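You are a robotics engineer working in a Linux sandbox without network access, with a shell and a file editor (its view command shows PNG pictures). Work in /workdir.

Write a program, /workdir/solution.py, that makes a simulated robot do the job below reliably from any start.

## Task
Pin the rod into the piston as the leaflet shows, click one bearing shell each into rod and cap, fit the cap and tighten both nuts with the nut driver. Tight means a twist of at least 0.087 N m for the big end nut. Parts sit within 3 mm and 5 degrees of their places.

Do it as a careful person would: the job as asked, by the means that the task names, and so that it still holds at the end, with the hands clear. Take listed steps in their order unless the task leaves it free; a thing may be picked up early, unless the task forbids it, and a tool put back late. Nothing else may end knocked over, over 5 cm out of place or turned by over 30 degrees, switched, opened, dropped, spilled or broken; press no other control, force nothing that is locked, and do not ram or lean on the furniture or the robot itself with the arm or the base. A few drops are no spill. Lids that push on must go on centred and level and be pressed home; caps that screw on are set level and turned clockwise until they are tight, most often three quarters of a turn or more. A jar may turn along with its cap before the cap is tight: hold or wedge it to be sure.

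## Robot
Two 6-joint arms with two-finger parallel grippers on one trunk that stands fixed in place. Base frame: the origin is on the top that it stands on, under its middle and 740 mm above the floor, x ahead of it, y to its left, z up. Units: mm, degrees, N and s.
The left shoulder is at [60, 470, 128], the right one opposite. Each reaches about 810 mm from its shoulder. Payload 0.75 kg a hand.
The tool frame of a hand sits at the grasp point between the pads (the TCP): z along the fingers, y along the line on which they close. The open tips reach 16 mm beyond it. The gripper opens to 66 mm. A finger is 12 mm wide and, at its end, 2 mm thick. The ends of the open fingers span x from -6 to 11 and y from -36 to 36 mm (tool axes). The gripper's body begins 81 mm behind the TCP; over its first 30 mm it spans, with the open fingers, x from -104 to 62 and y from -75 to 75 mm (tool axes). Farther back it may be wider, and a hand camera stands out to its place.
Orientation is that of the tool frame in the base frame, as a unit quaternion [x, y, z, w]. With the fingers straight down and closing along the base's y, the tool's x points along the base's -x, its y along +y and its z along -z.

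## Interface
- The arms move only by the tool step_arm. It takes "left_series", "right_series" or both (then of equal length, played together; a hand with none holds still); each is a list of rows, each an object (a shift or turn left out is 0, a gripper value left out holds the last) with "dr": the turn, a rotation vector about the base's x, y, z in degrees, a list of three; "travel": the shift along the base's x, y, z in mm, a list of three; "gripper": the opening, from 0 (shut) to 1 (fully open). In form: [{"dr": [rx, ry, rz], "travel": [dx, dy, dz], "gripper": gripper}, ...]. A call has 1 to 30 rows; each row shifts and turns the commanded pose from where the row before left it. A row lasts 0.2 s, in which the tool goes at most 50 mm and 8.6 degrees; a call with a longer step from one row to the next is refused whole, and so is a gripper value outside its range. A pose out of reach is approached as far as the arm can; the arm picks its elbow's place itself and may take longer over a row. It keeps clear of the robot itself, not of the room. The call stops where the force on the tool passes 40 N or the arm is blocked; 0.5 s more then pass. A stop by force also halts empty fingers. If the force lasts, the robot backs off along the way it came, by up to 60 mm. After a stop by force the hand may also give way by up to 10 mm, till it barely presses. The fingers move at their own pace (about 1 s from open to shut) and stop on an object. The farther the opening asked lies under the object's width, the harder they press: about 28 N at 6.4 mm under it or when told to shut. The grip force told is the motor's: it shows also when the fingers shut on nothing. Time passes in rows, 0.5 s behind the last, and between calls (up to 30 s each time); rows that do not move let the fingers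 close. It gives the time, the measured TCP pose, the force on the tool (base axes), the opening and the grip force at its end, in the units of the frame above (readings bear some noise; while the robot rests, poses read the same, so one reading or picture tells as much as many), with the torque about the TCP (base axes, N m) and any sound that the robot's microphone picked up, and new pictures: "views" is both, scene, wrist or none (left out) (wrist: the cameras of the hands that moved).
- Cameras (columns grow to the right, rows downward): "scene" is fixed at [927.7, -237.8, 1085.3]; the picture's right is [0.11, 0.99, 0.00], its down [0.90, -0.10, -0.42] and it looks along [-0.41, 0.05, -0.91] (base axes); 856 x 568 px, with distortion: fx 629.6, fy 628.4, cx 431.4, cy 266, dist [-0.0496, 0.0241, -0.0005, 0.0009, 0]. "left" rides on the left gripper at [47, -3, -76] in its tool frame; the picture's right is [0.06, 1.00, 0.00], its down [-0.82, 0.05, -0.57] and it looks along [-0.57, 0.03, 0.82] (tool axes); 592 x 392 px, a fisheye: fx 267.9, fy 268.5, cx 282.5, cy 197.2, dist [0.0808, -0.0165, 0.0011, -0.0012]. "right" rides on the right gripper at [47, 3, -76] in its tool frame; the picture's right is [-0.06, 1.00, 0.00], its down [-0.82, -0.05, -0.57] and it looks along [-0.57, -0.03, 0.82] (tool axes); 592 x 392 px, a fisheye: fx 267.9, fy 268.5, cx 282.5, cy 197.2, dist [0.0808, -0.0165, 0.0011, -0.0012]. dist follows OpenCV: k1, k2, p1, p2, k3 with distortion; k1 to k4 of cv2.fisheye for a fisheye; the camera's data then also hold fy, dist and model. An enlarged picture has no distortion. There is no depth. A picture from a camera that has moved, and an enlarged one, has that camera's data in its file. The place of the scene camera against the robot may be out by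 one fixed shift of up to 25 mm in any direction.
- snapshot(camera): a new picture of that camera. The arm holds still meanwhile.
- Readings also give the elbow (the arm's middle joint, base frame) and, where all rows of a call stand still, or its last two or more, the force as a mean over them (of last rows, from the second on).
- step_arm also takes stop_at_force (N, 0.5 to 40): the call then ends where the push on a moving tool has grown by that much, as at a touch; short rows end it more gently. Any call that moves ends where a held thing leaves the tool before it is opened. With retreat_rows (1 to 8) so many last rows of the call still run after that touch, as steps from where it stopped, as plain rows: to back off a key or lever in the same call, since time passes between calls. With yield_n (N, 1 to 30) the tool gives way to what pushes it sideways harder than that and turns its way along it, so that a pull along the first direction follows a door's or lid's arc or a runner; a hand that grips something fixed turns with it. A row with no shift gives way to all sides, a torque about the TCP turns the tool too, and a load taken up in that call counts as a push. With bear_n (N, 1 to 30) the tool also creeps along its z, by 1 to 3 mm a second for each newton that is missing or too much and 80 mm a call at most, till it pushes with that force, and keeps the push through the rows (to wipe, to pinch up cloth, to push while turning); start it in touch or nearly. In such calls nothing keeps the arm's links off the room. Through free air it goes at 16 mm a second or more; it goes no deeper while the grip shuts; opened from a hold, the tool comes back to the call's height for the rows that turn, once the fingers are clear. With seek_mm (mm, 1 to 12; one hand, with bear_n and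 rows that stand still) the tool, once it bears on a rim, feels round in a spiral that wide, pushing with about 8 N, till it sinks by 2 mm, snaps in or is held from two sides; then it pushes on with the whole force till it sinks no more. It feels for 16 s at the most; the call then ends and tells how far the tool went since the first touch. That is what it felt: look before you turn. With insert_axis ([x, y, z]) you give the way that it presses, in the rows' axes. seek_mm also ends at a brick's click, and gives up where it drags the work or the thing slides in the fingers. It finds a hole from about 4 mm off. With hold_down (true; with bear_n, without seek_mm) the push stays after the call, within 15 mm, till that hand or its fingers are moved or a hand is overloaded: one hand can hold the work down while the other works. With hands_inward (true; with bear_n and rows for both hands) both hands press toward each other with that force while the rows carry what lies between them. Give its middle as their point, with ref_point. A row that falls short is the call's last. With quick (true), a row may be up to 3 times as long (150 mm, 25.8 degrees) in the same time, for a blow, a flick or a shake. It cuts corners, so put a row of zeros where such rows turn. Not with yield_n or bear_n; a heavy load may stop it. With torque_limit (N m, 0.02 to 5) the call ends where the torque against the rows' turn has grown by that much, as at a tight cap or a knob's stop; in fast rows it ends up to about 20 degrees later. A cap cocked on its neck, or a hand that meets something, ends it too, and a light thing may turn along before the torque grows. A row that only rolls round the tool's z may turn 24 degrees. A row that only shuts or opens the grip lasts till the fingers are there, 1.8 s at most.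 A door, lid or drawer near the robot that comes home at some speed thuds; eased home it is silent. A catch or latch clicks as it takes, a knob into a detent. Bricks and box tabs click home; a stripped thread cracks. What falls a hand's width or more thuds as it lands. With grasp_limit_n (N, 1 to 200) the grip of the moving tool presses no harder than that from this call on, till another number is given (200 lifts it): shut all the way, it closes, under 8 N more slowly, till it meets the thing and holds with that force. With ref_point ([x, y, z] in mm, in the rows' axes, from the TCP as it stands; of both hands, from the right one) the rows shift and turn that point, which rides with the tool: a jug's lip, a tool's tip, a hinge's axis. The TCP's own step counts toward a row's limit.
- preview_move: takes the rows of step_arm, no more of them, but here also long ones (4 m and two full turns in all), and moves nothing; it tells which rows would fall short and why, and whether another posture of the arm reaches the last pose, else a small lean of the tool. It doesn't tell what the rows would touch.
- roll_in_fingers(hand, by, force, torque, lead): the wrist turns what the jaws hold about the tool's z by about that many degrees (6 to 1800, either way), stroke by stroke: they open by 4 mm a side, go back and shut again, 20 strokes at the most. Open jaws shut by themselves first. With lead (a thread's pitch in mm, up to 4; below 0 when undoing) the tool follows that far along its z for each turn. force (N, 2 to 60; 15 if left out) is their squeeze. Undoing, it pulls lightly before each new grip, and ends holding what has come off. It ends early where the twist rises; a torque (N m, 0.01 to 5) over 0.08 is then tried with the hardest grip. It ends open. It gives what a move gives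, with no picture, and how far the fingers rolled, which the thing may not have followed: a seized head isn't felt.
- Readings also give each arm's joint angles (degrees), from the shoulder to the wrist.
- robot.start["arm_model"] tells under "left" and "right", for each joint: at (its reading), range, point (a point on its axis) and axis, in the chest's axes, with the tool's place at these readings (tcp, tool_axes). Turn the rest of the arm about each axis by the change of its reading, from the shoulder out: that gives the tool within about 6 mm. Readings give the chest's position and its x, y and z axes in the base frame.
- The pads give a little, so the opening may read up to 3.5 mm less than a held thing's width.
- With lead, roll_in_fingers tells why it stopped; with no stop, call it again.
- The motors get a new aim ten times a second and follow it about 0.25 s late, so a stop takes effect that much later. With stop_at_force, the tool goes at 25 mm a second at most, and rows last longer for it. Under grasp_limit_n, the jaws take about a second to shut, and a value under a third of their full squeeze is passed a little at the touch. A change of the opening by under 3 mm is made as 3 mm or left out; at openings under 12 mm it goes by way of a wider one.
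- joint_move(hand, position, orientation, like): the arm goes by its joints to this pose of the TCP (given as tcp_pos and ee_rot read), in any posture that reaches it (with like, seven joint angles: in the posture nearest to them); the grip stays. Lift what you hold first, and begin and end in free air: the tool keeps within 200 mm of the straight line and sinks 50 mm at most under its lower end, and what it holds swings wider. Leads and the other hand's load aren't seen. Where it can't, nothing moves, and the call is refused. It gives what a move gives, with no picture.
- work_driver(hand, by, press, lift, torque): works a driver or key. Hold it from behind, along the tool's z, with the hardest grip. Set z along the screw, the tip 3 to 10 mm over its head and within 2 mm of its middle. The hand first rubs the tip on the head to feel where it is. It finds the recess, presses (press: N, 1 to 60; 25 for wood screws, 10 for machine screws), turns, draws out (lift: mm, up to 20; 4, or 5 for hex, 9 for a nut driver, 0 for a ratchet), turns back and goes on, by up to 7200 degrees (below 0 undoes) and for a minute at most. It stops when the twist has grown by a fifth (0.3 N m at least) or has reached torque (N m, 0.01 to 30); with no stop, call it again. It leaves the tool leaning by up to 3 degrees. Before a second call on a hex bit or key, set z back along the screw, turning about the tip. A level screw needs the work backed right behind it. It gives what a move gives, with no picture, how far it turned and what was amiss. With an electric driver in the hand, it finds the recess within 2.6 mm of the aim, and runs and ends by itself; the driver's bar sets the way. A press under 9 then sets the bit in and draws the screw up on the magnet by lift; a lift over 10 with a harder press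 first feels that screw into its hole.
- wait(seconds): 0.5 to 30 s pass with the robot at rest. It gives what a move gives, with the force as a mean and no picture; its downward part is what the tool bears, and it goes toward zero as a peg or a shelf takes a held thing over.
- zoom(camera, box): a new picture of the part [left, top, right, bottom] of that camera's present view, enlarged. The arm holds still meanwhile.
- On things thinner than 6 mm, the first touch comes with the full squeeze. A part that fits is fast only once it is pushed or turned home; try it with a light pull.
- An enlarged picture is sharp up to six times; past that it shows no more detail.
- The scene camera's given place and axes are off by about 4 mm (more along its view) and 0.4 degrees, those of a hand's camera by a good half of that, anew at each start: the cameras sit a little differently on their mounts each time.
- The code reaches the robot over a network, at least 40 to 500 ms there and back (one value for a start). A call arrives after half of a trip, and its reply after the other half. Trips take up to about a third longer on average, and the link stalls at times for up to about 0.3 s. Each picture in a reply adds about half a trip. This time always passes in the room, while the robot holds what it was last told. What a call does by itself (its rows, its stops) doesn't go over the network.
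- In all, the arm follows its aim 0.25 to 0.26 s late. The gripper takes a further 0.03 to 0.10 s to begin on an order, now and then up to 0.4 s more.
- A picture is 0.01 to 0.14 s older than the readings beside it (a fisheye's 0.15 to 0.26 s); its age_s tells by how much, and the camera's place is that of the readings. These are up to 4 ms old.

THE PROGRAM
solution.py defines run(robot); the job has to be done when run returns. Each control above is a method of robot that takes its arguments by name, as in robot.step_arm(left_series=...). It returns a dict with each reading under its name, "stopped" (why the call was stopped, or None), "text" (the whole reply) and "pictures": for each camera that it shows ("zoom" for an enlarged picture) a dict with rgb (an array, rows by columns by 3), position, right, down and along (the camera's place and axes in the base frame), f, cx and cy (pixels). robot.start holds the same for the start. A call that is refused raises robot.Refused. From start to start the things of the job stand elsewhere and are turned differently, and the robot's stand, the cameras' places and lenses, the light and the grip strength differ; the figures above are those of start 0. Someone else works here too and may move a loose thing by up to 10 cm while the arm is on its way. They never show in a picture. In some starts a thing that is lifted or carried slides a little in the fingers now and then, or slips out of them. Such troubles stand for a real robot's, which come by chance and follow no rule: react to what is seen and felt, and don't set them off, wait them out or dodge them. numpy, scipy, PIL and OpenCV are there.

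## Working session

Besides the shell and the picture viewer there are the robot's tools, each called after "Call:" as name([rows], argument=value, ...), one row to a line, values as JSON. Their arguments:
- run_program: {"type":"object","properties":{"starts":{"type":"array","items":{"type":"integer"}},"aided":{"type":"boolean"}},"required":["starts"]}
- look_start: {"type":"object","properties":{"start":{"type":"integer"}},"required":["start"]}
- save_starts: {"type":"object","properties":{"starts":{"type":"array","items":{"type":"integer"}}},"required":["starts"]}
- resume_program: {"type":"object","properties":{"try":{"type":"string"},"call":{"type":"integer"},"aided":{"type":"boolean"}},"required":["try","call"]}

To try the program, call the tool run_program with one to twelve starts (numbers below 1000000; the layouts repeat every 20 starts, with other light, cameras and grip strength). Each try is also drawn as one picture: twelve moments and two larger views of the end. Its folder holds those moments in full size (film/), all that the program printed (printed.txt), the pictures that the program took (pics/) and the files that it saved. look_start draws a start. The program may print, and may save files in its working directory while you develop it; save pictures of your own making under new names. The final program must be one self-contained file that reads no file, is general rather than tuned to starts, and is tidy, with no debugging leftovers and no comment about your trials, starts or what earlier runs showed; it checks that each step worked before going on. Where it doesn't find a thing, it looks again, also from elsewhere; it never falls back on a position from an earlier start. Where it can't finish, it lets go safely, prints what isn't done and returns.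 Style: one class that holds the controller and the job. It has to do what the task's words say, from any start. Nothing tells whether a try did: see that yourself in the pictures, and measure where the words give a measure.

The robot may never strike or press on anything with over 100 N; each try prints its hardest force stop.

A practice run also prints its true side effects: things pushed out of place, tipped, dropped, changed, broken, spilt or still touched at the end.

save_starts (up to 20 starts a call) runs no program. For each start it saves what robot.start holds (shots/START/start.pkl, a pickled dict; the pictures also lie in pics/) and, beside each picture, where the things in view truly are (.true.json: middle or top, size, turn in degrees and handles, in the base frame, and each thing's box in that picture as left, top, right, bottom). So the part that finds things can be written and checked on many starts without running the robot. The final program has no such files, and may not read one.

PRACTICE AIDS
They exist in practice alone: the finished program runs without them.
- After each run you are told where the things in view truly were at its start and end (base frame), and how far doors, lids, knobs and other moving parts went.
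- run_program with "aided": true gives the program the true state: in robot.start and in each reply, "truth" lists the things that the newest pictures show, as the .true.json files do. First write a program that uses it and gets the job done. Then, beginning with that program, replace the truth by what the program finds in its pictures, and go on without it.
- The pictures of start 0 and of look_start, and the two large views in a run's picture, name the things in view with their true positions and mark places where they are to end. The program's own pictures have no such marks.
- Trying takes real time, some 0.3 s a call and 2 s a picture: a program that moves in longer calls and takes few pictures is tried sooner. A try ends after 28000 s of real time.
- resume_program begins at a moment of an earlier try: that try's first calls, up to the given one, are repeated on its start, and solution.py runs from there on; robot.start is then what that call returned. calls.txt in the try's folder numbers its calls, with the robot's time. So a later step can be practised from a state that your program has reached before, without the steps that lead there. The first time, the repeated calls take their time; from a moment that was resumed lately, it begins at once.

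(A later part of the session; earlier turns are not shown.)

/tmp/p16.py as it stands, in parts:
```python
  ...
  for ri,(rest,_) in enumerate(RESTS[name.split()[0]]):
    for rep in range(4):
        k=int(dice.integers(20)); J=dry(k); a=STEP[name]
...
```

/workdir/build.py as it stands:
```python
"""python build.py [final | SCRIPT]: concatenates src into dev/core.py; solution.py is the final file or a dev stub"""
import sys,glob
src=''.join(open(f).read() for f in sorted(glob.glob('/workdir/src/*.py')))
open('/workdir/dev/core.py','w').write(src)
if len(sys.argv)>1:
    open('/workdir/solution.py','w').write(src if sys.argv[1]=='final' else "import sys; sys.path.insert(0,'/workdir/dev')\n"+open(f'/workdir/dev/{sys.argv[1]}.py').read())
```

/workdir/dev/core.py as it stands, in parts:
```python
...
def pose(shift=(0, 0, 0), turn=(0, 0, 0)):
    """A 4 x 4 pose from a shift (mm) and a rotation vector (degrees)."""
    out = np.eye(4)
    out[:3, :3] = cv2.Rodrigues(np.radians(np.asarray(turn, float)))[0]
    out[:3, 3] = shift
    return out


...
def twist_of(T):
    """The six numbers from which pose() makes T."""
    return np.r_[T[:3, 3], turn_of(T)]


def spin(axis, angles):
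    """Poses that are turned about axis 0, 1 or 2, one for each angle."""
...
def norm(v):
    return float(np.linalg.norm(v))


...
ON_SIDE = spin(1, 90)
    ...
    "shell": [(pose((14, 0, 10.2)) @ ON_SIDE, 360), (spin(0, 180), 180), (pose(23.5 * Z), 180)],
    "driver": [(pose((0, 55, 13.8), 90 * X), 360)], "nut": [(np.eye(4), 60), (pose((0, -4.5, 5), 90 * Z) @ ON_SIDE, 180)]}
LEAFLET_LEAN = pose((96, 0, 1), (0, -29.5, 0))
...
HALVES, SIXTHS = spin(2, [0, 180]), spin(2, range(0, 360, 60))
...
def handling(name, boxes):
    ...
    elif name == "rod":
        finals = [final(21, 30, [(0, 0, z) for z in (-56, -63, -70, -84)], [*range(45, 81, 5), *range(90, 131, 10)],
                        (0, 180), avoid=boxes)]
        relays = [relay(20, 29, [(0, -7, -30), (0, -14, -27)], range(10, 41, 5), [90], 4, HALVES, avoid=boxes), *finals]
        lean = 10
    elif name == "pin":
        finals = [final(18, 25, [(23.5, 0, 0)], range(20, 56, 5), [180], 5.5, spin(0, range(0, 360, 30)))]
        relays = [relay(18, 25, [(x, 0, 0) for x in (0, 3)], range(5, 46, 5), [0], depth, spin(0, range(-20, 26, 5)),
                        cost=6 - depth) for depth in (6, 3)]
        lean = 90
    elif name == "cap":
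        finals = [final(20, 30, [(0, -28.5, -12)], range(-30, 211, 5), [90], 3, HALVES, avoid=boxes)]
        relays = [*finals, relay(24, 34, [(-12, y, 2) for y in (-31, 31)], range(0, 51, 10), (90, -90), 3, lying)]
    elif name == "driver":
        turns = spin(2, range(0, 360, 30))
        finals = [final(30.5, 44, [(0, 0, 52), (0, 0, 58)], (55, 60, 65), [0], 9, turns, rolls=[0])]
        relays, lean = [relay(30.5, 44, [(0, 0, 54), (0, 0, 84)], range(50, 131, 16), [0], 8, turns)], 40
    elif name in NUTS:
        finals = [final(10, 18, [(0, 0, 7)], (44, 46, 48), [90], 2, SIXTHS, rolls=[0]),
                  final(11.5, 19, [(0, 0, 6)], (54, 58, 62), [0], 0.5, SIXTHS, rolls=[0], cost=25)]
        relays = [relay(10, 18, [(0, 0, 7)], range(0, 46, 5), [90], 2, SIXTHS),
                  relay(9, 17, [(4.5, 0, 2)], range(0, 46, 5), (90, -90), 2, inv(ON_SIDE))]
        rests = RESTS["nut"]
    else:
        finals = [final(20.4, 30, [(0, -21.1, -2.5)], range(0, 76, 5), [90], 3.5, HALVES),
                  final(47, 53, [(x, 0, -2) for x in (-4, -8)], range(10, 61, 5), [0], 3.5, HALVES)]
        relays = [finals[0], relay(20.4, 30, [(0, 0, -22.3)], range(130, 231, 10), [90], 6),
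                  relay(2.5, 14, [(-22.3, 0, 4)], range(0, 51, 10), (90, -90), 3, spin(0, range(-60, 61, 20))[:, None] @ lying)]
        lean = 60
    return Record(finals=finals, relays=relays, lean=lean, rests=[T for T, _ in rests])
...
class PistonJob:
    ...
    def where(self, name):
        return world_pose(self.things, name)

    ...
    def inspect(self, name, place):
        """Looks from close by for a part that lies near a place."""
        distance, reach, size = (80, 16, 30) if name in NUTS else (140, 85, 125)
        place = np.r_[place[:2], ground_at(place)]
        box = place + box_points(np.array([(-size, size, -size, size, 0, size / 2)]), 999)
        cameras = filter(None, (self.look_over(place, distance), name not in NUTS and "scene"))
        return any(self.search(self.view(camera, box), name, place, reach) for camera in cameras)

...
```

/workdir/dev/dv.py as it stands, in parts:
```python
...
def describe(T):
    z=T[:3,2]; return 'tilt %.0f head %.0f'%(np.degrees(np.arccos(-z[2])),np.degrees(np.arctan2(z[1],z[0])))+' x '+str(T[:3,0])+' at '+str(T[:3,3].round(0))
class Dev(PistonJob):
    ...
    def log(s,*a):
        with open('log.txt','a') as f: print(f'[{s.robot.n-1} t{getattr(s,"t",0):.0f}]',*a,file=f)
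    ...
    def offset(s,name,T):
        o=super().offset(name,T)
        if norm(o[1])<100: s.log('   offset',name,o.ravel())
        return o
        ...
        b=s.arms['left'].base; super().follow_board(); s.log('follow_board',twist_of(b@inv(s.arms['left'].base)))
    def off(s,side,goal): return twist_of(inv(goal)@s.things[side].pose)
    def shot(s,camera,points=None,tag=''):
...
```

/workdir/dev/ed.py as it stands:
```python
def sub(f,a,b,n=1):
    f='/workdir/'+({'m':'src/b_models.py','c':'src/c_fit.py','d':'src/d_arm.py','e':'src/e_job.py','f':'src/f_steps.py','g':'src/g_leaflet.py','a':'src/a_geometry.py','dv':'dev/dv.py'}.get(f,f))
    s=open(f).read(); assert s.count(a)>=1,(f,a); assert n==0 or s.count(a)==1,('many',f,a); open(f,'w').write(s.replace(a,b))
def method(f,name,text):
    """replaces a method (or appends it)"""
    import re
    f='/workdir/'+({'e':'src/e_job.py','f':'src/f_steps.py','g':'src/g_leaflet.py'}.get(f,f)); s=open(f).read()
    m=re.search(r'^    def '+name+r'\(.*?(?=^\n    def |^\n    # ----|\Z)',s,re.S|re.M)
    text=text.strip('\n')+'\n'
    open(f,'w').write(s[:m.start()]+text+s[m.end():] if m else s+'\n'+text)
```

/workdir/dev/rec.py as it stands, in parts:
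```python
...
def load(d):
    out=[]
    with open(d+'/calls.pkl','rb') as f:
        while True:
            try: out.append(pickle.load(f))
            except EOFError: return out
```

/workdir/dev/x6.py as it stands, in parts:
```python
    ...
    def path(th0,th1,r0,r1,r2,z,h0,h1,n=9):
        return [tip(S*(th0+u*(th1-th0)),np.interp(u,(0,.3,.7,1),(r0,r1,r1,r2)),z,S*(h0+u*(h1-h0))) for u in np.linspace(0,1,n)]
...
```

```bash
cd /workdir/dev; python - <<'E'
from ed import *
sub('e','''        finals = [final(10, 18, [(0, 0, 7)], (44, 46, 48), [90], 2, SIXTHS, rolls=[0]),
                  final(11.5, 19, [(0, 0, 6)], (54, 58, 62), [0], 0.5, SIXTHS, rolls=[0], cost=25)]
        relays = [relay(10, 18, [(0, 0, 7)], range(0, 46, 5), [90], 2, SIXTHS),
''','''        finals = [final(10, 18, [(0, 0, 7)], (44, 46, 48), [90], 2, SIXTHS, rolls=[0])]
        relays = [relay(10, 18, [(0, 0, 7)], range(0, 46, 5), [90], 2, SIXTHS),
                  relay(11.5, 19, [(0, 0, 5)], (40, 45, 50), [0], 0, HALVES, cost=5),
                  relay(11.5, 19, [(0, 0, 4)], (130, 135, 140), [0], 0, HALVES, cost=5),
''')
sub('e','''                        cost=6 - depth) for depth in (6, 3)]
''','''                        cost=6 - depth) for depth in (6, 3)]
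        relays.append(relay(56, 64, [(0, 0, 0)], range(0, 56, 5), (90, -90), 3, cost=3))
''')
sub('e','''        relays, lean = [relay(30.5, 44, [(0, 0, 54), (0, 0, 84)], range(50, 131, 16), [0], 8, turns)], 40
''','''        relays = [relay(30.5, gap, [(0, 0, 54), (0, 0, 84)], range(50, 131, 16), [0], depth, spin(2, range(0, 360, 15)), cost=8 - depth)
                  for gap, depth in ((44, 8), (38, 3.5))]
        lean = 40
''')
sub('m','''"nut": [(np.eye(4), 60), (pose((0, -4.5, 5), 90 * Z) @ ON_SIDE, 180)]}''','''"nut": [(np.eye(4), 60), (pose((0, -4.5, 5), 90 * Z) @ ON_SIDE, 180)]}''')
E
cd ..; python build.py; cd dev; sed -i 's/for rep in range(4)/for rep in range(int(sys.argv[3]) if len(sys.argv)>3 else 4)/' /tmp/p16.py; (timeout 550 python /tmp/p16.py "pin,driver" 1 5 > /tmp/d1.txt 2>&1 & timeout 550 python /tmp/p16.py "nut 1" 1 6 > /tmp/d2.txt 2>&1; wait); cat /tmp/d1.txt /tmp/d2.txt | cut -c1-200
```

```text
pin rest 0 lay 9 [  97. -178.] yaw 112 ok 6s rh 13.5|ld 1.8
pin rest 0 lay 10 [-153.  127.] yaw 119 ok 6s lh 8.1|rd 1.8
pin rest 0 lay 9 [-78. -23.] yaw 145 ok 7s rh 12.1|ld 1.7
pin rest 0 lay 15 [-29. 240.] yaw -99 ok 4s ld 4.7
pin rest 0 lay 5 [-129.   62.] yaw -139 ok 8s lh 8.6|rd 2.0
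pin rest 1 lay 10 [  88. -230.] yaw 165 ok 2s rd 3.4
pin rest 1 lay 7 [ 13. 176.] yaw 94 ok 3s ld 3.9
pin rest 1 lay 1 [67.  5.] yaw -89 !! no hand can take the pin 2s NONE 0.0
pin rest 1 lay 1 [61. 92.] yaw 69 ok 2s ld 49.7
pin rest 1 lay 2 [-158.   73.] yaw -59 ok 3s rd 3.0
driver rest 0 lay 19 [-119.   -9.] yaw 152 ok 1s rh 17.4|ld 2.1
driver rest 0 lay 5 [-89. -39.] yaw -132 ok 1s ld 3.9
driver rest 0 lay 15 [ 11. 155.] yaw -164 ok 0s ld 10.4
driver rest 0 lay 7 [-107.  248.] yaw 92 ok 0s ld 3.2
driver rest 0 lay 6 [ -2. 170.] yaw 131 ok 18s lh 16.2|rh 8.5|ld 3.2
nut 1 rest 0 lay 9 [  97. -178.] yaw 112 ok 1s rs 20.5|ld 5.1
nut 1 rest 0 lay 10 [-153.  127.] yaw 119 ok 0s rd 4.5
nut 1 rest 0 lay 9 [-78. -23.] yaw 145 ok 1s rs 16.7|rd 5.6
nut 1 rest 0 lay 15 [-105. -119.] yaw 101 ok 1s rs 14.6|rd 4.4
nut 1 rest 0 lay 9 [105. 231.] yaw -165 ok 4s NONE 0.0|ls 16.0|ld 4.8
nut 1 rest 0 lay 9 [-129.   62.] yaw -139 ok 1s ls 14.9|ld 5.3
nut 1 rest 1 lay 15 [-149.   14.] yaw 22 ok 2s ls 30.1|ld 3.9
nut 1 rest 1 lay 18 [ 13. 176.] yaw 94 ok 2s ls 26.2|ld 4.1
nut 1 rest 1 lay 6 [61. 92.] yaw 69 ok 7s NONE 0.0|ls 27.5|ld 4.1
nut 1 rest 1 lay 16 [-158.   73.] yaw -59 ok 3s ls 29.1|ld 3.7
nut 1 rest 1 lay 19 [-102.   70.] yaw -13 ok 2s ls 26.1|ld 3.9
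nut 1 rest 1 lay 5 [-119.   -9.] yaw 152 ok 3s rs 38.3|rs 25.9|rd 4.8
```

```bash
cd /workdir/dev; python - <<'E'
from ed import *
sub('e','''                  relay(11.5, 19, [(0, 0, 4)], (130, 135, 140), [0], 0, HALVES, cost=5),
''','')
sub('dv',"np.degrees(np.arccos(-z[2]))","np.degrees(np.arccos(np.clip(-z[2],-1,1)))")
sub('dv','''        if norm(o[1])<100: s.log('   offset',name,o.ravel())''','''        if norm(o[1])<15 and norm(o[0])<30: s.log('   offset',name,o.ravel())''')
sub('dv','''    def off(s,side,goal)''','''    def inspect(s,name,place):
        s.log('inspect',name,np.round(place)); return super().inspect(name,place)
    def drag(s,name):
        s.log('drag',name,s.where(name)[:3,3]); super().drag(name); s.log('dragged to',s.where(name)[:3,3])
    def locate(s,name):
        l=name in s.lost; super().locate(name)
        if l: s.log('located',name,twist_of(s.where(name)))
    def off(s,side,goal)''')
E
cd ..; python build.py full; cat solution.py; cp -r src old/src_057
```

```text
import sys; sys.path.insert(0,'/workdir/dev')
from dv import *
def run(robot):
    begin(robot).run()
```

Call:
run_program(starts=[27,56,21,35])

```text
start 27: the program ran to its end; ended at 4047 s after 2172 calls; force stops 0; side effects: none; picture: runs/057_start27/film.png
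truly, at the start (base frame, mm): forged piston rod middle [485.0, -130.0, 100.0], turned 90.0 degrees; wrist pin middle [615.0, -120.0, 35.0], turned 90.0 degrees; big end cap middle [485.0, 190.0, 34.0], turned 90.0 degrees; bearing shell middle [615.0, -240.0, 35.0], turned 90.0 degrees; bearing shell middle [515.0, -240.0, 35.0], turned 90.0 degrees; big end nut middle [523.0, -93.0, 20.0], turned 108.0 degrees; big end nut middle [419.0, 111.0, 20.0], turned 164.0 degrees; piston leaflet middle [245.0, 112.0, 133.0], turned 92.0 degrees; mailer leaflet middle [234.0, -860.0, 173.0], turned 90.0 degrees; cylinder head leaflet middle [28.0, -860.0, 173.0], turned 90.0 degrees; stubby nut driver middle [575.0, 310.0, 64.0], turned 90.0 degrees; piston parts board middle [535.0, 30.0, 81.0], turned 90.0 degrees; slipper piston middle [555.0, 30.0, 41.0], turned 90.0 degrees
truly, at the end (base frame, mm): forged piston rod middle [550.0, 22.0, 113.0], turned -91.0 degrees; big end cap middle [550.0, 22.0, 180.0], turned -91.0 degrees; bearing shell middle [550.0, 22.0, 177.0], turned -90.0 degrees; bearing shell middle [550.0, 21.0, 154.0], turned 89.0 degrees; big end nut middle [549.0, -10.0, 193.0], turned 9.0 degrees; big end nut middle [550.0, 52.0, 194.0], turned 122.0 degrees; piston leaflet middle [245.0, 112.0, 133.0], turned 92.0 degrees; stubby nut driver middle [570.0, 302.0, 64.0], turned 154.0 degrees
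Trouble: the nut 2 is not to be found.
Trouble: the nut 2 is not to be found.
Trouble: the nut 2 is not to be found.
Trouble: the nut 2 is not where it should be.
The rod is pinned into the piston, both shells and the cap are in, and both nuts are tight.

start 56: the program ran to its end; ended at 494 s after 448 calls; force stops 0; side effects: none; picture: runs/057_start56/film.png
truly, at the start (base frame, mm): forged piston rod middle [435.0, -173.0, 100.0], turned 135.0 degrees; wrist pin middle [520.0, -74.0, 35.0], turned 135.0 degrees; big end cap middle [209.0, 53.0, 34.0], turned 135.0 degrees; bearing shell middle [605.0, -159.0, 35.0], turned 135.0 degrees; bearing shell middle [534.0, -230.0, 35.0], turned 135.0 degrees; big end nut middle [492.0, -69.0, 20.0], turned 151.0 degrees; big end nut middle [542.0, 12.0, 5.0], turned -102.0 degrees; slipper piston middle [371.0, -11.0, 41.0], turned 135.0 degrees; stubby nut driver middle [187.0, 202.0, 64.0], turned 135.0 degrees; piston leaflet middle [183.0, -277.0, 133.0], turned 138.0 degrees; piston parts board middle [357.0, -25.0, 81.0], turned 135.0 degrees
truly, at the end (base frame, mm): forged piston rod middle [435.0, -173.0, 100.0], turned 135.0 degrees; wrist pin middle [520.0, -74.0, 35.0], turned 135.0 degrees; big end cap middle [209.0, 53.0, 34.0], turned 135.0 degrees; bearing shell middle [605.0, -159.0, 35.0], turned 135.0 degrees; bearing shell middle [534.0, -230.0, 35.0], turned 135.0 degrees; big end nut middle [492.0, -69.0, 20.0], turned 151.0 degrees; big end nut middle [542.0, 12.0, 5.0], turned -102.0 degrees; stubby nut driver middle [187.0, 202.0, 64.0], turned 135.0 degrees; piston leaflet middle [183.0, -277.0, 133.0], turned 138.0 degrees; slipper piston middle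 [283.0, -82.0, 41.0], turned -154.0 degrees
Trouble: the piston slipped out of the fingers.
Trouble: the piston slipped out of the fingers.
Trouble: the piston slipped out of the fingers.
Trouble: the piston slipped out of the fingers.
Trouble: the piston slipped out of the fingers.
Trouble: the piston slipped out of the fingers.
Not done: turning the piston's open side to the robot, setting the rod into the piston, putting the pin in, pushing the pin home, clicking a shell into the rod, clicking a shell into the cap, fitting the cap, starting the nut 2, starting the nut 1, tightening the nut 2, tightening the nut 1, putting the driver back.

start 21: the program ran to its end; ended at 1448 s after 940 calls; force stops 0; side effects: none; picture: runs/057_start21/film.png
truly, at the start (base frame, mm): forged piston rod middle [485.0, -130.0, 100.0], turned 90.0 degrees; wrist pin middle [615.0, -120.0, 35.0], turned 90.0 degrees; big end cap middle [485.0, 190.0, 34.0], turned 90.0 degrees; bearing shell middle [615.0, -240.0, 35.0], turned 90.0 degrees; bearing shell middle [515.0, -240.0, 35.0], turned 90.0 degrees; big end nut middle [421.0, 72.0, 20.0], turned -57.0 degrees; big end nut middle [457.0, 124.0, 20.0], turned -70.0 degrees; piston leaflet middle [256.0, 148.0, 133.0], turned 87.0 degrees; mailer leaflet middle [234.0, -860.0, 173.0], turned 90.0 degrees; piston parts board middle [535.0, 30.0, 81.0], turned 90.0 degrees; stubby nut driver middle [575.0, 310.0, 64.0], turned 90.0 degrees; slipper piston middle [555.0, 30.0, 41.0], turned 90.0 degrees; cylinder head leaflet middle [28.0, -860.0, 173.0], turned 90.0 degrees
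truly, at the end (base frame, mm): forged piston rod middle [555.0, 29.0, 113.0], turned 89.0 degrees; big end cap middle [555.0, 28.0, 180.0], turned -92.0 degrees; bearing shell middle [555.0, 29.0, 177.0], turned -91.0 degrees; bearing shell middle [555.0, 29.0, 154.0], turned 89.0 degrees; big end nut middle [555.0, -2.0, 194.0], turned -33.0 degrees; big end nut middle [556.0, 60.0, 194.0], turned -31.0 degrees; piston leaflet middle [256.0, 148.0, 133.0], turned 87.0 degrees; stubby nut driver middle [575.0, 310.0, 64.0], turned 91.0 degrees
The rod is pinned into the piston, both shells and the cap are in, and both nuts are tight.

start 35: the program ran to its end; ended at 1834 s after 1045 calls; force stops 0; side effects: none; picture: runs/057_start35/film.png
truly, at the start (base frame, mm): forged piston rod middle [435.0, -180.0, 100.0], turned 90.0 degrees; wrist pin middle [565.0, -170.0, 35.0], turned 90.0 degrees; big end cap middle [435.0, 140.0, 34.0], turned 90.0 degrees; bearing shell middle [565.0, -290.0, 35.0], turned 90.0 degrees; bearing shell middle [465.0, -290.0, 35.0], turned 90.0 degrees; big end nut middle [385.0, 1.0, 20.0], turned -99.0 degrees; big end nut middle [599.0, -18.0, 20.0], turned -78.0 degrees; piston leaflet middle [177.0, 22.0, 133.0], turned 95.0 degrees; stubby nut driver middle [525.0, 260.0, 64.0], turned 90.0 degrees; slipper piston middle [505.0, -20.0, 41.0], turned 90.0 degrees; piston parts board middle [485.0, -20.0, 81.0], turned 90.0 degrees
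truly, at the end (base frame, mm): forged piston rod middle [506.0, -19.0, 113.0], turned 90.0 degrees; big end cap middle [506.0, -18.0, 180.0], turned -90.0 degrees; bearing shell middle [506.0, -18.0, 177.0], turned -90.0 degrees; bearing shell middle [506.0, -19.0, 154.0], turned 90.0 degrees; big end nut middle [506.0, 13.0, 199.0], turned -116.0 degrees; big end nut middle [601.0, -33.0, 20.0], turned 130.0 degrees; stubby nut driver middle [525.0, 260.0, 64.0], turned 90.0 degrees; piston leaflet middle [177.0, 22.0, 133.0], turned 95.0 degrees
Trouble: the nut 2 does not come to lie right in a hand.
Trouble: the nut 2 does not come to lie right in a hand.
Trouble: no hand can reach the nut 2.
Trouble: no hand can reach the nut 2.
Trouble: no hand can reach the nut 2.
Trouble: no hand can reach the nut 2.
Not done: starting the nut 2, tightening the nut 1, tightening the nut 2, putting the driver back.
```

```bash
cd /workdir; F='^\[[0-9]* t[0-9]*\]       '; grep -v "$F" runs/057_start56/log.txt | sed -n '22,110p' | cut -c1-170
```

```text
[30 t42] checkpoint s1
[30 t42] === STEP 1 turning the piston's open side to the robot
[30 t42] choose piston rs 17.7 4.2 tilt 56 head -29 x [-0.49  0.27 -0.83] at [-25. -24.  72.] 0.1s
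[31 t50] travel right tilt 56 head -29 x [-0.49  0.27 -0.83] at [-53.  -8.  92.] 0.2s
[33 t51] look right ok piston:0.76/462 board:0.88/180 0.2s
[36 t54] look right ok piston:0.76/442 board:0.87/150 0.1s
[38 t56] settle right 0.79 in 2
[40 t58] settle right 0.69 in 1
[41 t59] fingers right 0 -> 4.0 force 33.0
[51 t69] look right ok piston:0.70/401 board:0.88/210 1.0s
[53 t83] travel right tilt 56 head 40 x [-0.43 -0.36 -0.83] at [-96. -16.  99.] 0.4s
[55 t84] look right FAIL piston:0.25/145 board:0.82/58 0.6s
[57 t84] look scene ok board:0.95/1168 0.0s
[57 t84] follow_board [ 0.45 -0.25  0.    0.    0.   -0.01]
[58 t84] rediscover piston True [-6.34 -0.99 -8.84 -1.25  4.75  1.03] 1.7s
[58 t84] look right ok piston:0.70/402 board:0.70/112 0.7s
[59 t90] advance piston to [-112.36   12.76    7.  ] short 0.4 off [-0.68 -0.37  0.41 -0.03  0.17  0.01]
[60 t92] advance piston to [-112.36   12.76   -1.  ] short 1.7 off [ 0.53 -0.38  1.71 -0.22 -0.2   0.17]
[62 t94] fingers right 12 -> 12.4 force 0.1
[63 t95] choose piston rd 16.1 4.2 tilt 52 head -78 x [-0.13  0.6  -0.79] at [-82.  29.  72.] 0.0s
[65 t103] travel right tilt 39 head -77 x [-0.38  0.68 -0.62] at [-85.  53.  99.] 0.6s
[67 t105] look right ok piston:0.75/563 board:0.85/87 0.5s
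[70 t108] look right ok piston:0.74/517 board:0.87/73 0.5s
[80 t123] settle right 6.37 in 10
[90 t137] settle right 10.39 in 9
[91 t138] fingers right 0 -> 0.0 force 23.9
[92 t139] TROUBLE Unfinished('the piston slipped out of the fingers') miss_thing:1127 < take_in:1122 < take_in:18 < command:1487 < move:1500
[96 t144] fingers right 12 -> 12.1 force 0.1
[97 t146] STOP stopped in row 2 (right hand): the arm was blocked (arm near the robot's body); the commanded pose is now the measured one
[98 t151] travel right tilt 11 head -24 x [-0.91  0.36 -0.19] at [-295. -201.  349.] 0.2s
[100 t151] look scene ok board:0.95/1223 0.0s
[100 t151] follow_board [ 0.01 -0.    0.    0.   -0.    0.  ]
[102 t156] travel right tilt 15 head 25 x [-0.91 -0.34 -0.25] at [-157.  -17.  158.] 0.0s
[105 t158] rediscover piston False  3.5s
[105 t158] inspect piston [-97.  -3.  58.]
[106 t164] travel right tilt 15 head 22 x [-0.91 -0.32 -0.26] at [-172.  -34.  160.] 0.0s
[108 t165] rediscover piston True [ 15.47  11.31 -22.02  -5.93  -3.63  -9.99] 0.5s
[108 t165] located piston [-112.74   11.56    0.02    0.     -0.05   71.23]
[108 t165] choose piston rd 15.8 4.2 tilt 52 head -80 x [-0.11  0.61 -0.79] at [-82.  26.  72.] 0.1s
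[109 t172] travel right tilt 43 head -79 x [-0.39  0.64 -0.66] at [-92.  40. 114.] 0.3s
[111 t173] look right ok piston:0.80/525 board:0.84/233 0.3s
[114 t176] look right ok piston:0.79/482 board:0.86/204 0.0s
[124 t191] settle right 20.34 in 10
[134 t205] settle right 16.52 in 9
[135 t206] fingers right 0 -> 0.0 force 24.1
[136 t208] TROUBLE Unfinished('the piston slipped out of the fingers') miss_thing:1127 < take_in:1122 < take_in:18 < play:1441 < command:1493
[140 t212] fingers right 12 -> 12.1 force 0.0
[142 t219] travel right tilt 10 head -33 x [-0.92  0.34 -0.18] at [-299. -206.  335.] 0.0s
[144 t219] look scene ok board:0.95/1199 0.0s
[144 t219] follow_board [ 0.01 -0.    0.    0.   -0.    0.  ]
[146 t224] travel right tilt 14 head 22 x [-0.9  -0.36 -0.25] at [-194.  -25.  164.] 0.0s
[149 t225] rediscover piston False  4.1s
[149 t225] inspect piston [-131.   -1.   86.]
[150 t233] travel right tilt 15 head -21 x [-0.92  0.31 -0.26] at [-210.   20.  144.] 0.0s
[152 t234] rediscover piston True [  7.5  -50.31 -36.96 -22.03  -2.6  -24.94] 0.5s
[152 t234] located piston [-112.9    11.81    0.     -0.02   -0.07   71.17]
[152 t234] choose piston rd 15.8 4.2 tilt 52 head -80 x [-0.11  0.61 -0.79] at [-82.  27.  72.] 0.1s
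[153 t239] travel right tilt 37 head -75 x [-0.49  0.66 -0.58] at [-117.   37.  116.] 0.0s
[155 t240] look right ok piston:0.77/576 board:0.92/124 0.2s
[158 t244] look right ok piston:0.79/531 board:0.95/120 0.0s
[167 t257] settle right 36.89 in 9
[177 t271] settle right 32.81 in 9
[178 t272] fingers right 0 -> 0.0 force 25.8
[179 t274] TROUBLE Unfinished('the piston slipped out of the fingers') miss_thing:1127 < take_in:1122 < take_in:18 < play:1441 < command:1493
[183 t279] fingers right 12 -> 12.1 force 0.0
[185 t284] travel right tilt 10 head -32 x [-0.92  0.34 -0.18] at [-295. -202.  335.] 0.0s
[187 t284] look scene ok board:0.94/1189 0.0s
[187 t284] follow_board [-0.  0.  0. -0. -0. -0.]
[189 t291] travel right tilt 15 head 64 x [-0.46 -0.85 -0.25] at [-203.  -64.  170.] 0.0s
[192 t292] rediscover piston False  4.4s
[192 t292] inspect piston [-172.  -12.   90.]
[193 t299] travel right tilt 16 head 74 x [-0.3  -0.91 -0.28] at [-197.  -95.  130.] 0.0s
[195 t300] rediscover piston True [ -8.4  -94.51 -19.25 -25.8    0.08 -37.81] 0.5s
[195 t300] located piston [-112.47   11.82   -0.03   -0.      0.01   70.95]
[195 t300] choose piston rd 15.8 4.2 tilt 52 head -80 x [-0.11  0.61 -0.79] at [-82.  27.  72.] 0.1s
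[197 t310] travel right tilt 47 head -83 x [-0.26  0.65 -0.72] at [-93.  34. 129.] 0.4s
[199 t311] look right ok piston:0.81/443 board:0.81/205 0.2s
[202 t314] look right ok piston:0.82/430 board:0.89/170 0.1s
[212 t329] settle right 30.53 in 10
[222 t343] settle right 25.56 in 9
[223 t344] fingers right 0 -> 0.0 force 23.5
[224 t346] TROUBLE Unfinished('the piston slipped out of the fingers') miss_thing:1127 < take_in:1122 < take_in:18 < play:1441 < command:1493
[228 t350] fingers right 12 -> 12.1 force 0.1
[229 t351] STOP stopped in row 2 (right hand): the arm was blocked (arm near the robot's body); the commanded pose is now the measured one
[230 t356] travel right tilt 13 head -25 x [-0.91  0.35 -0.22] at [-294. -203.  350.] 0.0s
[232 t356] look scene ok board:0.95/1193 0.0s
[232 t356] follow_board [-0.   -0.01  0.    0.   -0.    0.  ]
[234 t362] travel right tilt 15 head 27 x [-0.9  -0.35 -0.25] at [-183.  -15.  181.] 0.0s
[237 t363] rediscover piston False  5.6s
```

View /workdir/runs/057_start56/film.png

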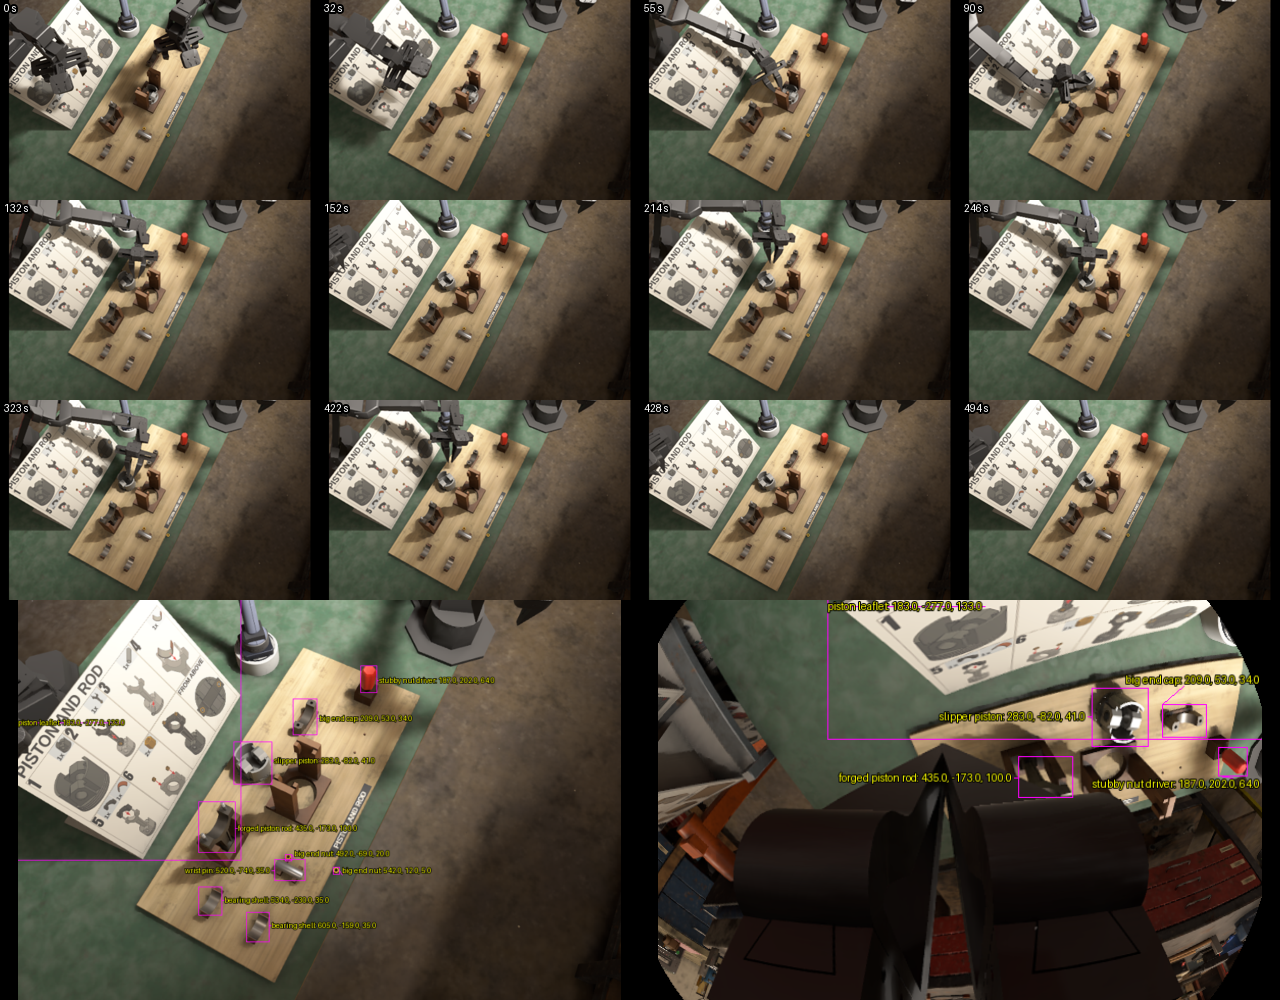

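```bash
cd /workdir; cat dev/calls.py dev/rec.py; python - <<'E'
import pickle,sys
sys.path.insert(0,'/workdir/dev')
from dv import *
f=open('/workdir/runs/057_start56/calls.pkl','rb'); C=[]
try:
    while True: C.append(pickle.load(f))
except EOFError: pass
print(type(C[0]), C[1].keys() if isinstance(C[1],dict) else len(C[1]))
E
grep -n "^6[3-9]\|^7[0-3]\|^9[5-8]" runs/057_start56/calls.txt | cut -c1-260
```

```text
"""python calls.py RUN side [a b]: per-call readings"""
import sys,glob; from rec import load
d=glob.glob(f'/workdir/runs/{sys.argv[1]}*')[0]; s=sys.argv[2]
a,b=(int(sys.argv[3]),int(sys.argv[4])) if len(sys.argv)>3 else (0,1e9)
for n,name,kw,r,dt in load(d):
    if a<=n<=b and s+'_tcp_pos' in r: print(n,name[:6],r['t'],r[s+'_tcp_pos'],'gap',r[s+'_finger_gap'],r[s+'_gripper_force'],'F',r[s+'_ft_force'],'M',r[s+'_moment'],r['stopped'] or '', [l for l in r['text'].split('\n') if 'sound' in l or 'hear' in l])
import pickle, time
class Rec:
    """dev only: records calls and replies"""
    def __init__(s, robot):
        s.r=robot; s.start=robot.start; s.Refused=robot.Refused; s.f=open('calls.pkl','wb'); s.n=0
        s.put('start',{},robot.start,0)
    def put(s,name,kw,r,dt):
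        q=dict(r); q['pictures']={c:{k:v for k,v in p.items() if k!='rgb'} for c,p in r.get('pictures',{}).items()}
        pickle.dump((s.n,name,kw,q,dt),s.f); s.f.flush(); s.n+=1
    def __getattr__(s,name):
        def f(**kw):
            t=time.time()
            r=getattr(s.r,name)(**kw); s.put(name,kw,r,time.time()-t); return r
        return f
def load(d):
    out=[]
    with open(d+'/calls.pkl','rb') as f:
        while True:
            try: out.append(pickle.load(f))
            except EOFError: return out
<class 'tuple'> 5
63:63 94.7 s joint_move
64:64 99.9 s step_arm
65:65 103.4 s step_arm
66:66 104.7 s wait
67:67 104.9 s zoom
68:68 106.9 s step_arm
69:69 108.2 s wait
70:70 108.4 s zoom
71:71 110.5 s step_arm
72:72 111.9 s step_arm
73:73 113.3 s step_arm
95:95 142.2 s joint_move
96:96 144.2 s step_arm
97:97 145.5 s step_arm
98:98 150.6 s step_arm
```

```bash
cd /workdir; F='^\[[0-9]* t[0-9]*\]       '; grep -v "$F" runs/057_start35/log.txt | sed -n '/=== STEP 9/,$p' | grep -v "travel\|follow_board\|look scene ok" | head -50 | cut -c1-170; echo; grep -h "=== STEP\|TROUBLE" runs/057_start27/log.txt runs/057_start21/log.txt | cut -c1-120
```

```text
[498 t655] === STEP 9 starting the nut 2
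[498 t655] inspect nut 2 [93.  2. 20.]
[502 t670] rediscover nut 2 True [  1.31   0.39   0.24   0.     0.06 -18.16] 0.7s
[502 t670] located nut 2 [ 94.31   1.89  15.24   0.     0.06 -18.16]
[502 t670] choose nut 2 NONE 0.0 0.1s
[502 t670] drag nut 2 [94.31  1.89 15.24]
[505 t697] look right ok board:0.78/21 nut 2:0.61/39 0.5s
[508 t700] settle right 0.77 in 3
[521 t712] dragged to [ 83.7  -82.6   15.21]
[521 t712] inspect nut 2 [ 84. -83.  20.]
[524 t721] rediscover nut 2 False  0.9s
[526 t727] inspect nut 2 [ 93. -10.  15.]
[529 t735] rediscover nut 2 True [-14.19  77.22   4.81  80.85  60.97 -80.81] 0.7s
[529 t735] located nut 2 [ 94.37  -4.82  20.03  93.54  49.61 -93.59]
[529 t735] choose nut 2 NONE 0.0 0.1s
[529 t735] drag nut 2 [94.37 -4.82 20.03]
[532 t760] look right ok board:0.92/24 nut 2:0.81/177 0.1s
[533 t761] settle right 0.50 in 1
[545 t771] dragged to [117.15 -74.09  20.13]
[545 t771] inspect nut 2 [115. -78.  20.]
[548 t776] rediscover nut 2 False  0.7s
[550 t783] inspect nut 2 [ 93. -10.  15.]
[553 t792] rediscover nut 2 True [  0.18 -57.66 -43.87   0.01  -0.1   -0.01] 0.8s
[553 t792] located nut 2 [ 94.51  -5.27  20.02  93.82  49.34 -93.85]
[553 t792] choose nut 2 NONE 0.0 0.1s
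[553 t792] drag nut 2 [94.51 -5.27 20.02]
[556 t816] look right ok board:0.60/25 nut 2:0.82/183 0.1s
[563 t823] settle right 0.85 in 7
[575 t833] dragged to [117.79 -74.67  20.11]
[575 t833] inspect nut 2 [115. -78.  20.]
[578 t838] rediscover nut 2 False  0.6s
[580 t845] inspect nut 2 [ 93. -10.  15.]
[583 t853] rediscover nut 2 True [  0.17 -58.57 -43.99  -0.11  -0.1   -0.04] 0.7s
[583 t853] located nut 2 [ 94.53  -5.21  20.    93.77  49.41 -93.82]
[583 t853] choose nut 2 NONE 0.0 0.1s
[583 t853] drag nut 2 [94.53 -5.21 20.  ]
[586 t877] look right ok board:0.63/24 nut 2:0.79/173 0.1s
[587 t879] settle right 0.45 in 1
[598 t888] dragged to [116.27 -74.11  20.04]
[598 t888] inspect nut 2 [114. -78.  20.]
[601 t894] rediscover nut 2 False  0.6s
[603 t899] inspect nut 2 [ 93. -10.  15.]
[606 t908] rediscover nut 2 True [  0.11 -56.79 -44.26  -0.07  -0.08   0.01] 0.6s
[606 t908] located nut 2 [ 94.54  -5.46  20.01  93.75  49.41 -93.79]
[606 t908] choose nut 2 NONE 0.0 0.1s
[606 t908] drag nut 2 [94.54 -5.46 20.01]
[609 t926] look right ok board:0.96/24 nut 2:0.82/179 0.1s
[610 t928] settle right 0.23 in 1
[622 t938] dragged to [117.32 -74.25  20.06]
[622 t938] inspect nut 2 [115. -78.  20.]

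[0 t0] === STEP 0 finding the parts
[30 t48] === STEP 1 turning the piston's open side to the robot
[125 t183] === STEP 2 setting the rod into the piston
[288 t422] === STEP 3 putting the pin in
[353 t518] === STEP 4 pushing the pin home
[377 t548] === STEP 5 clicking a shell into the rod
[434 t622] === STEP 6 clicking a shell into the cap
[508 t728] === STEP 7 fitting the cap
[563 t811] === STEP 8 starting the nut 1
[643 t911] === STEP 9 starting the nut 2
[922 t1494] TROUBLE Unfinished('the nut 2 is not to be found') check:2094 < locate:2006 < locate:91 < fetch:1913 < start
[1309 t2398] TROUBLE Unfinished('the nut 2 is not to be found') check:2094 < locate:2006 < locate:91 < fetch:1913 < star
[1527 t2882] TROUBLE Unfinished('the nut 2 is not to be found') check:2094 < locate:2006 < locate:91 < fetch:1913 < star
[1759 t3357] TROUBLE Unfinished('the nut 2 is not where it should be') miss_thing:1127 < expect:1723 < lift:1838 < fetch
[1817 t3427] === STEP 10 tightening the nut 1
[1952 t3698] === STEP 11 tightening the nut 2
[2112 t3991] === STEP 12 putting the driver back
[0 t0] === STEP 0 finding the parts
[30 t47] === STEP 1 turning the piston's open side to the robot
[112 t162] === STEP 2 setting the rod into the piston
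[211 t315] === STEP 3 putting the pin in
[274 t409] === STEP 4 pushing the pin home
[296 t436] === STEP 5 clicking a shell into the rod
[351 t508] === STEP 6 clicking a shell into the cap
[429 t617] === STEP 7 fitting the cap
[486 t703] === STEP 8 starting the nut 2
[534 t768] === STEP 9 starting the nut 1
[581 t825] === STEP 10 tightening the nut 2
[714 t1101] === STEP 11 tightening the nut 1
[880 t1396] === STEP 12 putting the driver back
```

```bash
cd /workdir; F='^\[[0-9]* t[0-9]*\]       '; grep -v "$F" runs/057_start27/log.txt | sed -n '/=== STEP 9/,/=== STEP 10/p' | grep -v "travel\|follow_board\|look scene ok\|rediscover.*False\|settle" | awk '{ $1=""; print }' | cut -c1-125 | awk '/inspect/{printf "%s ", $5 $6 $7 $8; next} {print}' | cut -c1-420 | head -70; cd dev; python calls.py 057_start35 right 508 521 | cut -c1-150
```

```text
 t911] === STEP 9 starting the nut 2
[-33.-123.20.]  t919] rediscover nut 2 True [ 1.49 -0.13 -0.1 0. -0.05 -11.83] 0.5s
 t919] located nut 2 [ -31.51 -123.13 14.9 0. -0.05 -11.83]
 t919] choose nut 2 NONE 0.0 0.1s
 t919] drag nut 2 [ -31.51 -123.13 14.9 ]
 t946] look right ok nut 2:0.93/69 board:0.56/5 0.1s
 t962] dragged to [ -4.81 -224.49 14.98]
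[-5.-224.19.] [-26.-140.15.]  t986] rediscover nut 2 True [-42.24 81.68 5.02 31.25 86.07 -31.19] 0.6s
 t986] located nut 2 [ -29.01 -135.78 19.99 40.6 83.25 -40.52]
 t986] choose nut 2 NONE 0.0 0.1s
 t986] drag nut 2 [ -29.01 -135.78 19.99]
 t998] look right ok nut 2:0.72/155 board:0.88/42 0.5s
 t1015] dragged to [ -1.63 -237.26 20.13]
[1.-241.20.] [-27.-140.15.]  t1034] rediscover nut 2 True [ 0.22 42.69 -96.18 0.86 -0.07 0.13] 0.6s
 t1034] located nut 2 [ -28.87 -135.62 20.04 40.57 83.25 -40.48]
 t1034] choose nut 2 NONE 0.0 0.1s
 t1034] drag nut 2 [ -28.87 -135.62 20.04]
 t1047] look right ok nut 2:0.78/168 board:0.82/45 0.1s
 t1064] dragged to [ -1.99 -236.76 20.14]
[1.-240.20.] [-26.-140.15.]  t1083] rediscover nut 2 True [ 0.15 43.23 -95.58 1.35 0. 0.18] 0.5s
 t1083] located nut 2 [ -28.81 -135.34 20. 40.79 83.2 -40.69]
 t1083] choose nut 2 NONE 0.0 0.0s
 t1083] drag nut 2 [ -28.81 -135.34 20. ]
 t1095] look right ok nut 2:0.72/159 board:0.87/41 0.4s
 t1112] dragged to [ -1.5 -236.78 20.07]
[1.-240.20.] [-26.-140.15.]  t1132] rediscover nut 2 True [ 0.21 43.06 -95.84 1.02 -0.06 0.12] 0.5s
 t1132] located nut 2 [ -28.79 -135.31 20.01 40.46 83.31 -40.36]
 t1132] choose nut 2 NONE 0.0 0.0s
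 t1132] drag nut 2 [ -28.79 -135.31 20.01]
 t1145] look right ok nut 2:0.76/164 board:0.76/41 0.1s
 t1161] dragged to [ -0.54 -236.62 20.04]
[2.-240.20.] [-22.-148.15.] [-27.-150.15.]  t1193] rediscover nut 2 True [ 0.07 58.93 -89.79 50.05 -0.04 0.15] 0.5s
 t1193] located nut 2 [ -12.48 -129.88 20. 76.87 64.05 -76.87]
 t1193] choose nut 2 NONE 0.0 0.1s
 t1193] drag nut 2 [ -12.48 -129.88 20. ]
 t1213] look right FAIL nut 2:0.09/2 board:0.25/1 0.9s
 t1213] look right FAIL nut 2:0.25/1 board:0.33/1 0.7s
 t1229] dragged to [ 29.79 -202.02 20. ]
[29.-206.20.] [-22.-148.15.] [-27.-150.15.] [230.201.0.] [-24.-146.15.] [-24.-146.15.] [210.88.0.] [-24.-150.15.] [230.598.0.] [204.153.0.] [174.-201.0.] [-24.-148.15.] [230.598.0.]  t1494] TROUBLE Unfinished('the nut 2 is not to be found') check:2094 < locate:2006 < locate:91 < fetch:1913 < start_nut:2326
[29.-206.20.] [-22.-148.15.]  t1521] rediscover nut 2 True [ 5. -58.78 -57.73 1.25 -89.99 -1.24] 0.6s
 t1521] located nut 2 [ -17.6 -134.63 15. 0.01 0. -101.98]
 t1521] choose nut 2 NONE 0.0 0.1s
 t1521] drag nut 2 [ -17.6 -134.63 15. ]
 t1539] look right FAIL nut 2:0.24/15 board:0.97/38 0.6s
 t1539] look right FAIL nut 2:0.23/14 board:0.97/36 0.7s
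 t1552] dragged to [ -10.46 -199.42 15. ]
[-10.-199.19.] [-27.-148.15.] [-28.-152.15.] [230.204.0.] [-27.-147.15.] [-27.-148.15.] [212.93.0.] [-28.-150.15.]  t1696] rediscover nut 2 True [-62.13 -20.58 -0.01 -0. -0. -1.39] 0.6s
 t1696] located nut 2 [ -17.7 -134.37 15. 0. 0. -103.37]
 t1696] choose nut 2 NONE 0.0 0.1s
 t1696] drag nut 2 [ -17.7 -134.37 15. ]
 t1716] look right FAIL nut 2:0.22/14 board:0.97/38 0.5s
 t1716] look right FAIL nut 2:0.22/14 board:0.97/38 0.7s
 t1732] dragged to [ -10.08 -198.96 15. ]
[-10.-199.19.] [-27.-148.15.] [-28.-152.15.] [230.202.0.] [-27.-147.15.] [-26.-148.15.] [218.100.0.] [-28.-150.15.] [230.598.0.] [210.162.0.] [-27.-150.15.]  t1950] rediscover nut 2 True [-66.35 -18.94 5. -0.31 90. 0.31] 0.6s
 t1950] located nut 2 [ -13.16 -130.03 20. 78.73 62.66 -78.72]
 t1950] choose nut 2 NONE 0.0 0.1s
 t1950] drag nut 2 [ -13.16 -130.03 20. ]
 t1971] look right FAIL nut 2:0.10/2 board:0.33/1 0.8s
 t1971] look right FAIL nut 2:0.50/2 board:0.00/0 0.7s
 t1987] dragged to [ 28.79 -201.36 20. ]
[28.-206.20.] [-26.-148.15.] [-28.-152.15.] [230.200.0.] [-27.-147.15.] [-27.-147.15.]  t2092] rediscover nut 2 True [ 5.01 -60.35 -54.58 -4.46 -89.92 4.46] 0.5s
 t2092] located nut 2 [ -17.77 -134.63 15. 0. 0. -97.29]
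 t2092] choose nut 2 NONE 0.0 0.1s
 t2092] drag nut 2 [ -17.77 -134.63 15. ]
 t2112] look right FAIL nut 2:0.09/4 board:0.33/2 0.8s
 t2112] look right FAIL nut 2:0.21/5 board:0.29/2 0.5s
 t2126] dragged to [ 2.22 -199.52 15. ]
[2.-200.19.] [-27.-150.15.] [-28.-152.15.] [230.202.0.] [-27.-148.15.] [-27.-147.15.] [214.96.0.] [-27.-150.15.] [230.598.0.] [216.172.0.] [225.-322.0.] [-27.-150.15.] [214.564.0.]  t2398] TROUBLE Unfinished('the nut 2 is not to be found') check:2094 < locate:2006 < locate:91 < fetch:1913 < start_nut:2326
[2.-200.19.] [-27.-150.15.] [-28.-152.15.]  t2441] rediscover nut 2 True [-32.82 -26.67 5. 20.76 88.25 -20.76] 0.5s
 t2441] located nut 2 [ -20.08 -163.59 20. 93.31 49.87 -93.31]
508 joint_ 700.5 [603.6, -16.5, 46.7] gap 32.8 0.1 F [2.3, 1.5, -3.0] M [-0.05, -0.03, 0.03]  []
509 joint_ 701.5 [604.8, -16.3, 42.6] gap 32.8 0.1 F [1.8, 0.7, 3.3] M [-0.15, 0.06, 0.12]  []
510 joint_ 702.4 [602.8, -22.5, 43.1] gap 32.8 0.0 F [17.4, 10.9, -1.9] M [-0.13, 0.11, 0.13]  []
511 joint_ 703.4 [603.2, -32.6, 41.2] gap 32.8 0.1 F [17.7, 10.5, -3.2] M [-0.11, 0.11, 0.13]  []
512 joint_ 704.3 [601.8, -40.8, 39.9] gap 32.8 0.1 F [16.5, 8.7, -3.7] M [-0.13, 0.13, 0.15]  []
513 joint_ 705.2 [601.9, -48.2, 41.1] gap 32.8 0.0 F [15.8, 8.6, -4.3] M [0.05, -0.08, -0.09]  []
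514 joint_ 706.1 [599.7, -56.8, 39.3] gap 32.8 0.0 F [15.6, 9.0, -3.6] M [-0.13, 0.16, 0.19]  []
515 joint_ 707.0 [598.8, -64.9, 38.5] gap 32.8 0.1 F [15.8, 9.5, -4.7] M [-0.07, -0.06, 0.04]  []
516 joint_ 707.9 [596.9, -72.5, 38.9] gap 32.8 0.0 F [15.2, 7.4, -3.8] M [-0.13, 0.14, 0.21]  []
517 joint_ 708.8 [596.1, -80.4, 38.4] gap 32.8 0.1 F [15.0, 6.2, -3.8] M [-0.11, 0.02, 0.06]  []
518 joint_ 709.7 [595.4, -88.9, 37.8] gap 32.8 0.0 F [14.7, 6.9, -3.7] M [-0.06, -0.02, 0.07]  []
519 joint_ 710.5 [594.3, -96.3, 38.6] gap 32.8 0.0 F [15.1, 6.2, -4.4] M [0.05, 0.18, 0.13]  []
520 joint_ 711.5 [592.5, -104.1, 36.6] gap 32.8 0.0 F [13.5, 7.6, -4.6] M [-0.09, 0.1, 0.21]  []
521 joint_ 712.3 [592.5, -104.0, 57.3] gap 32.8 0.0 F [3.0, 1.1, -5.1] M [0.04, -0.13, -0.17]  []
```

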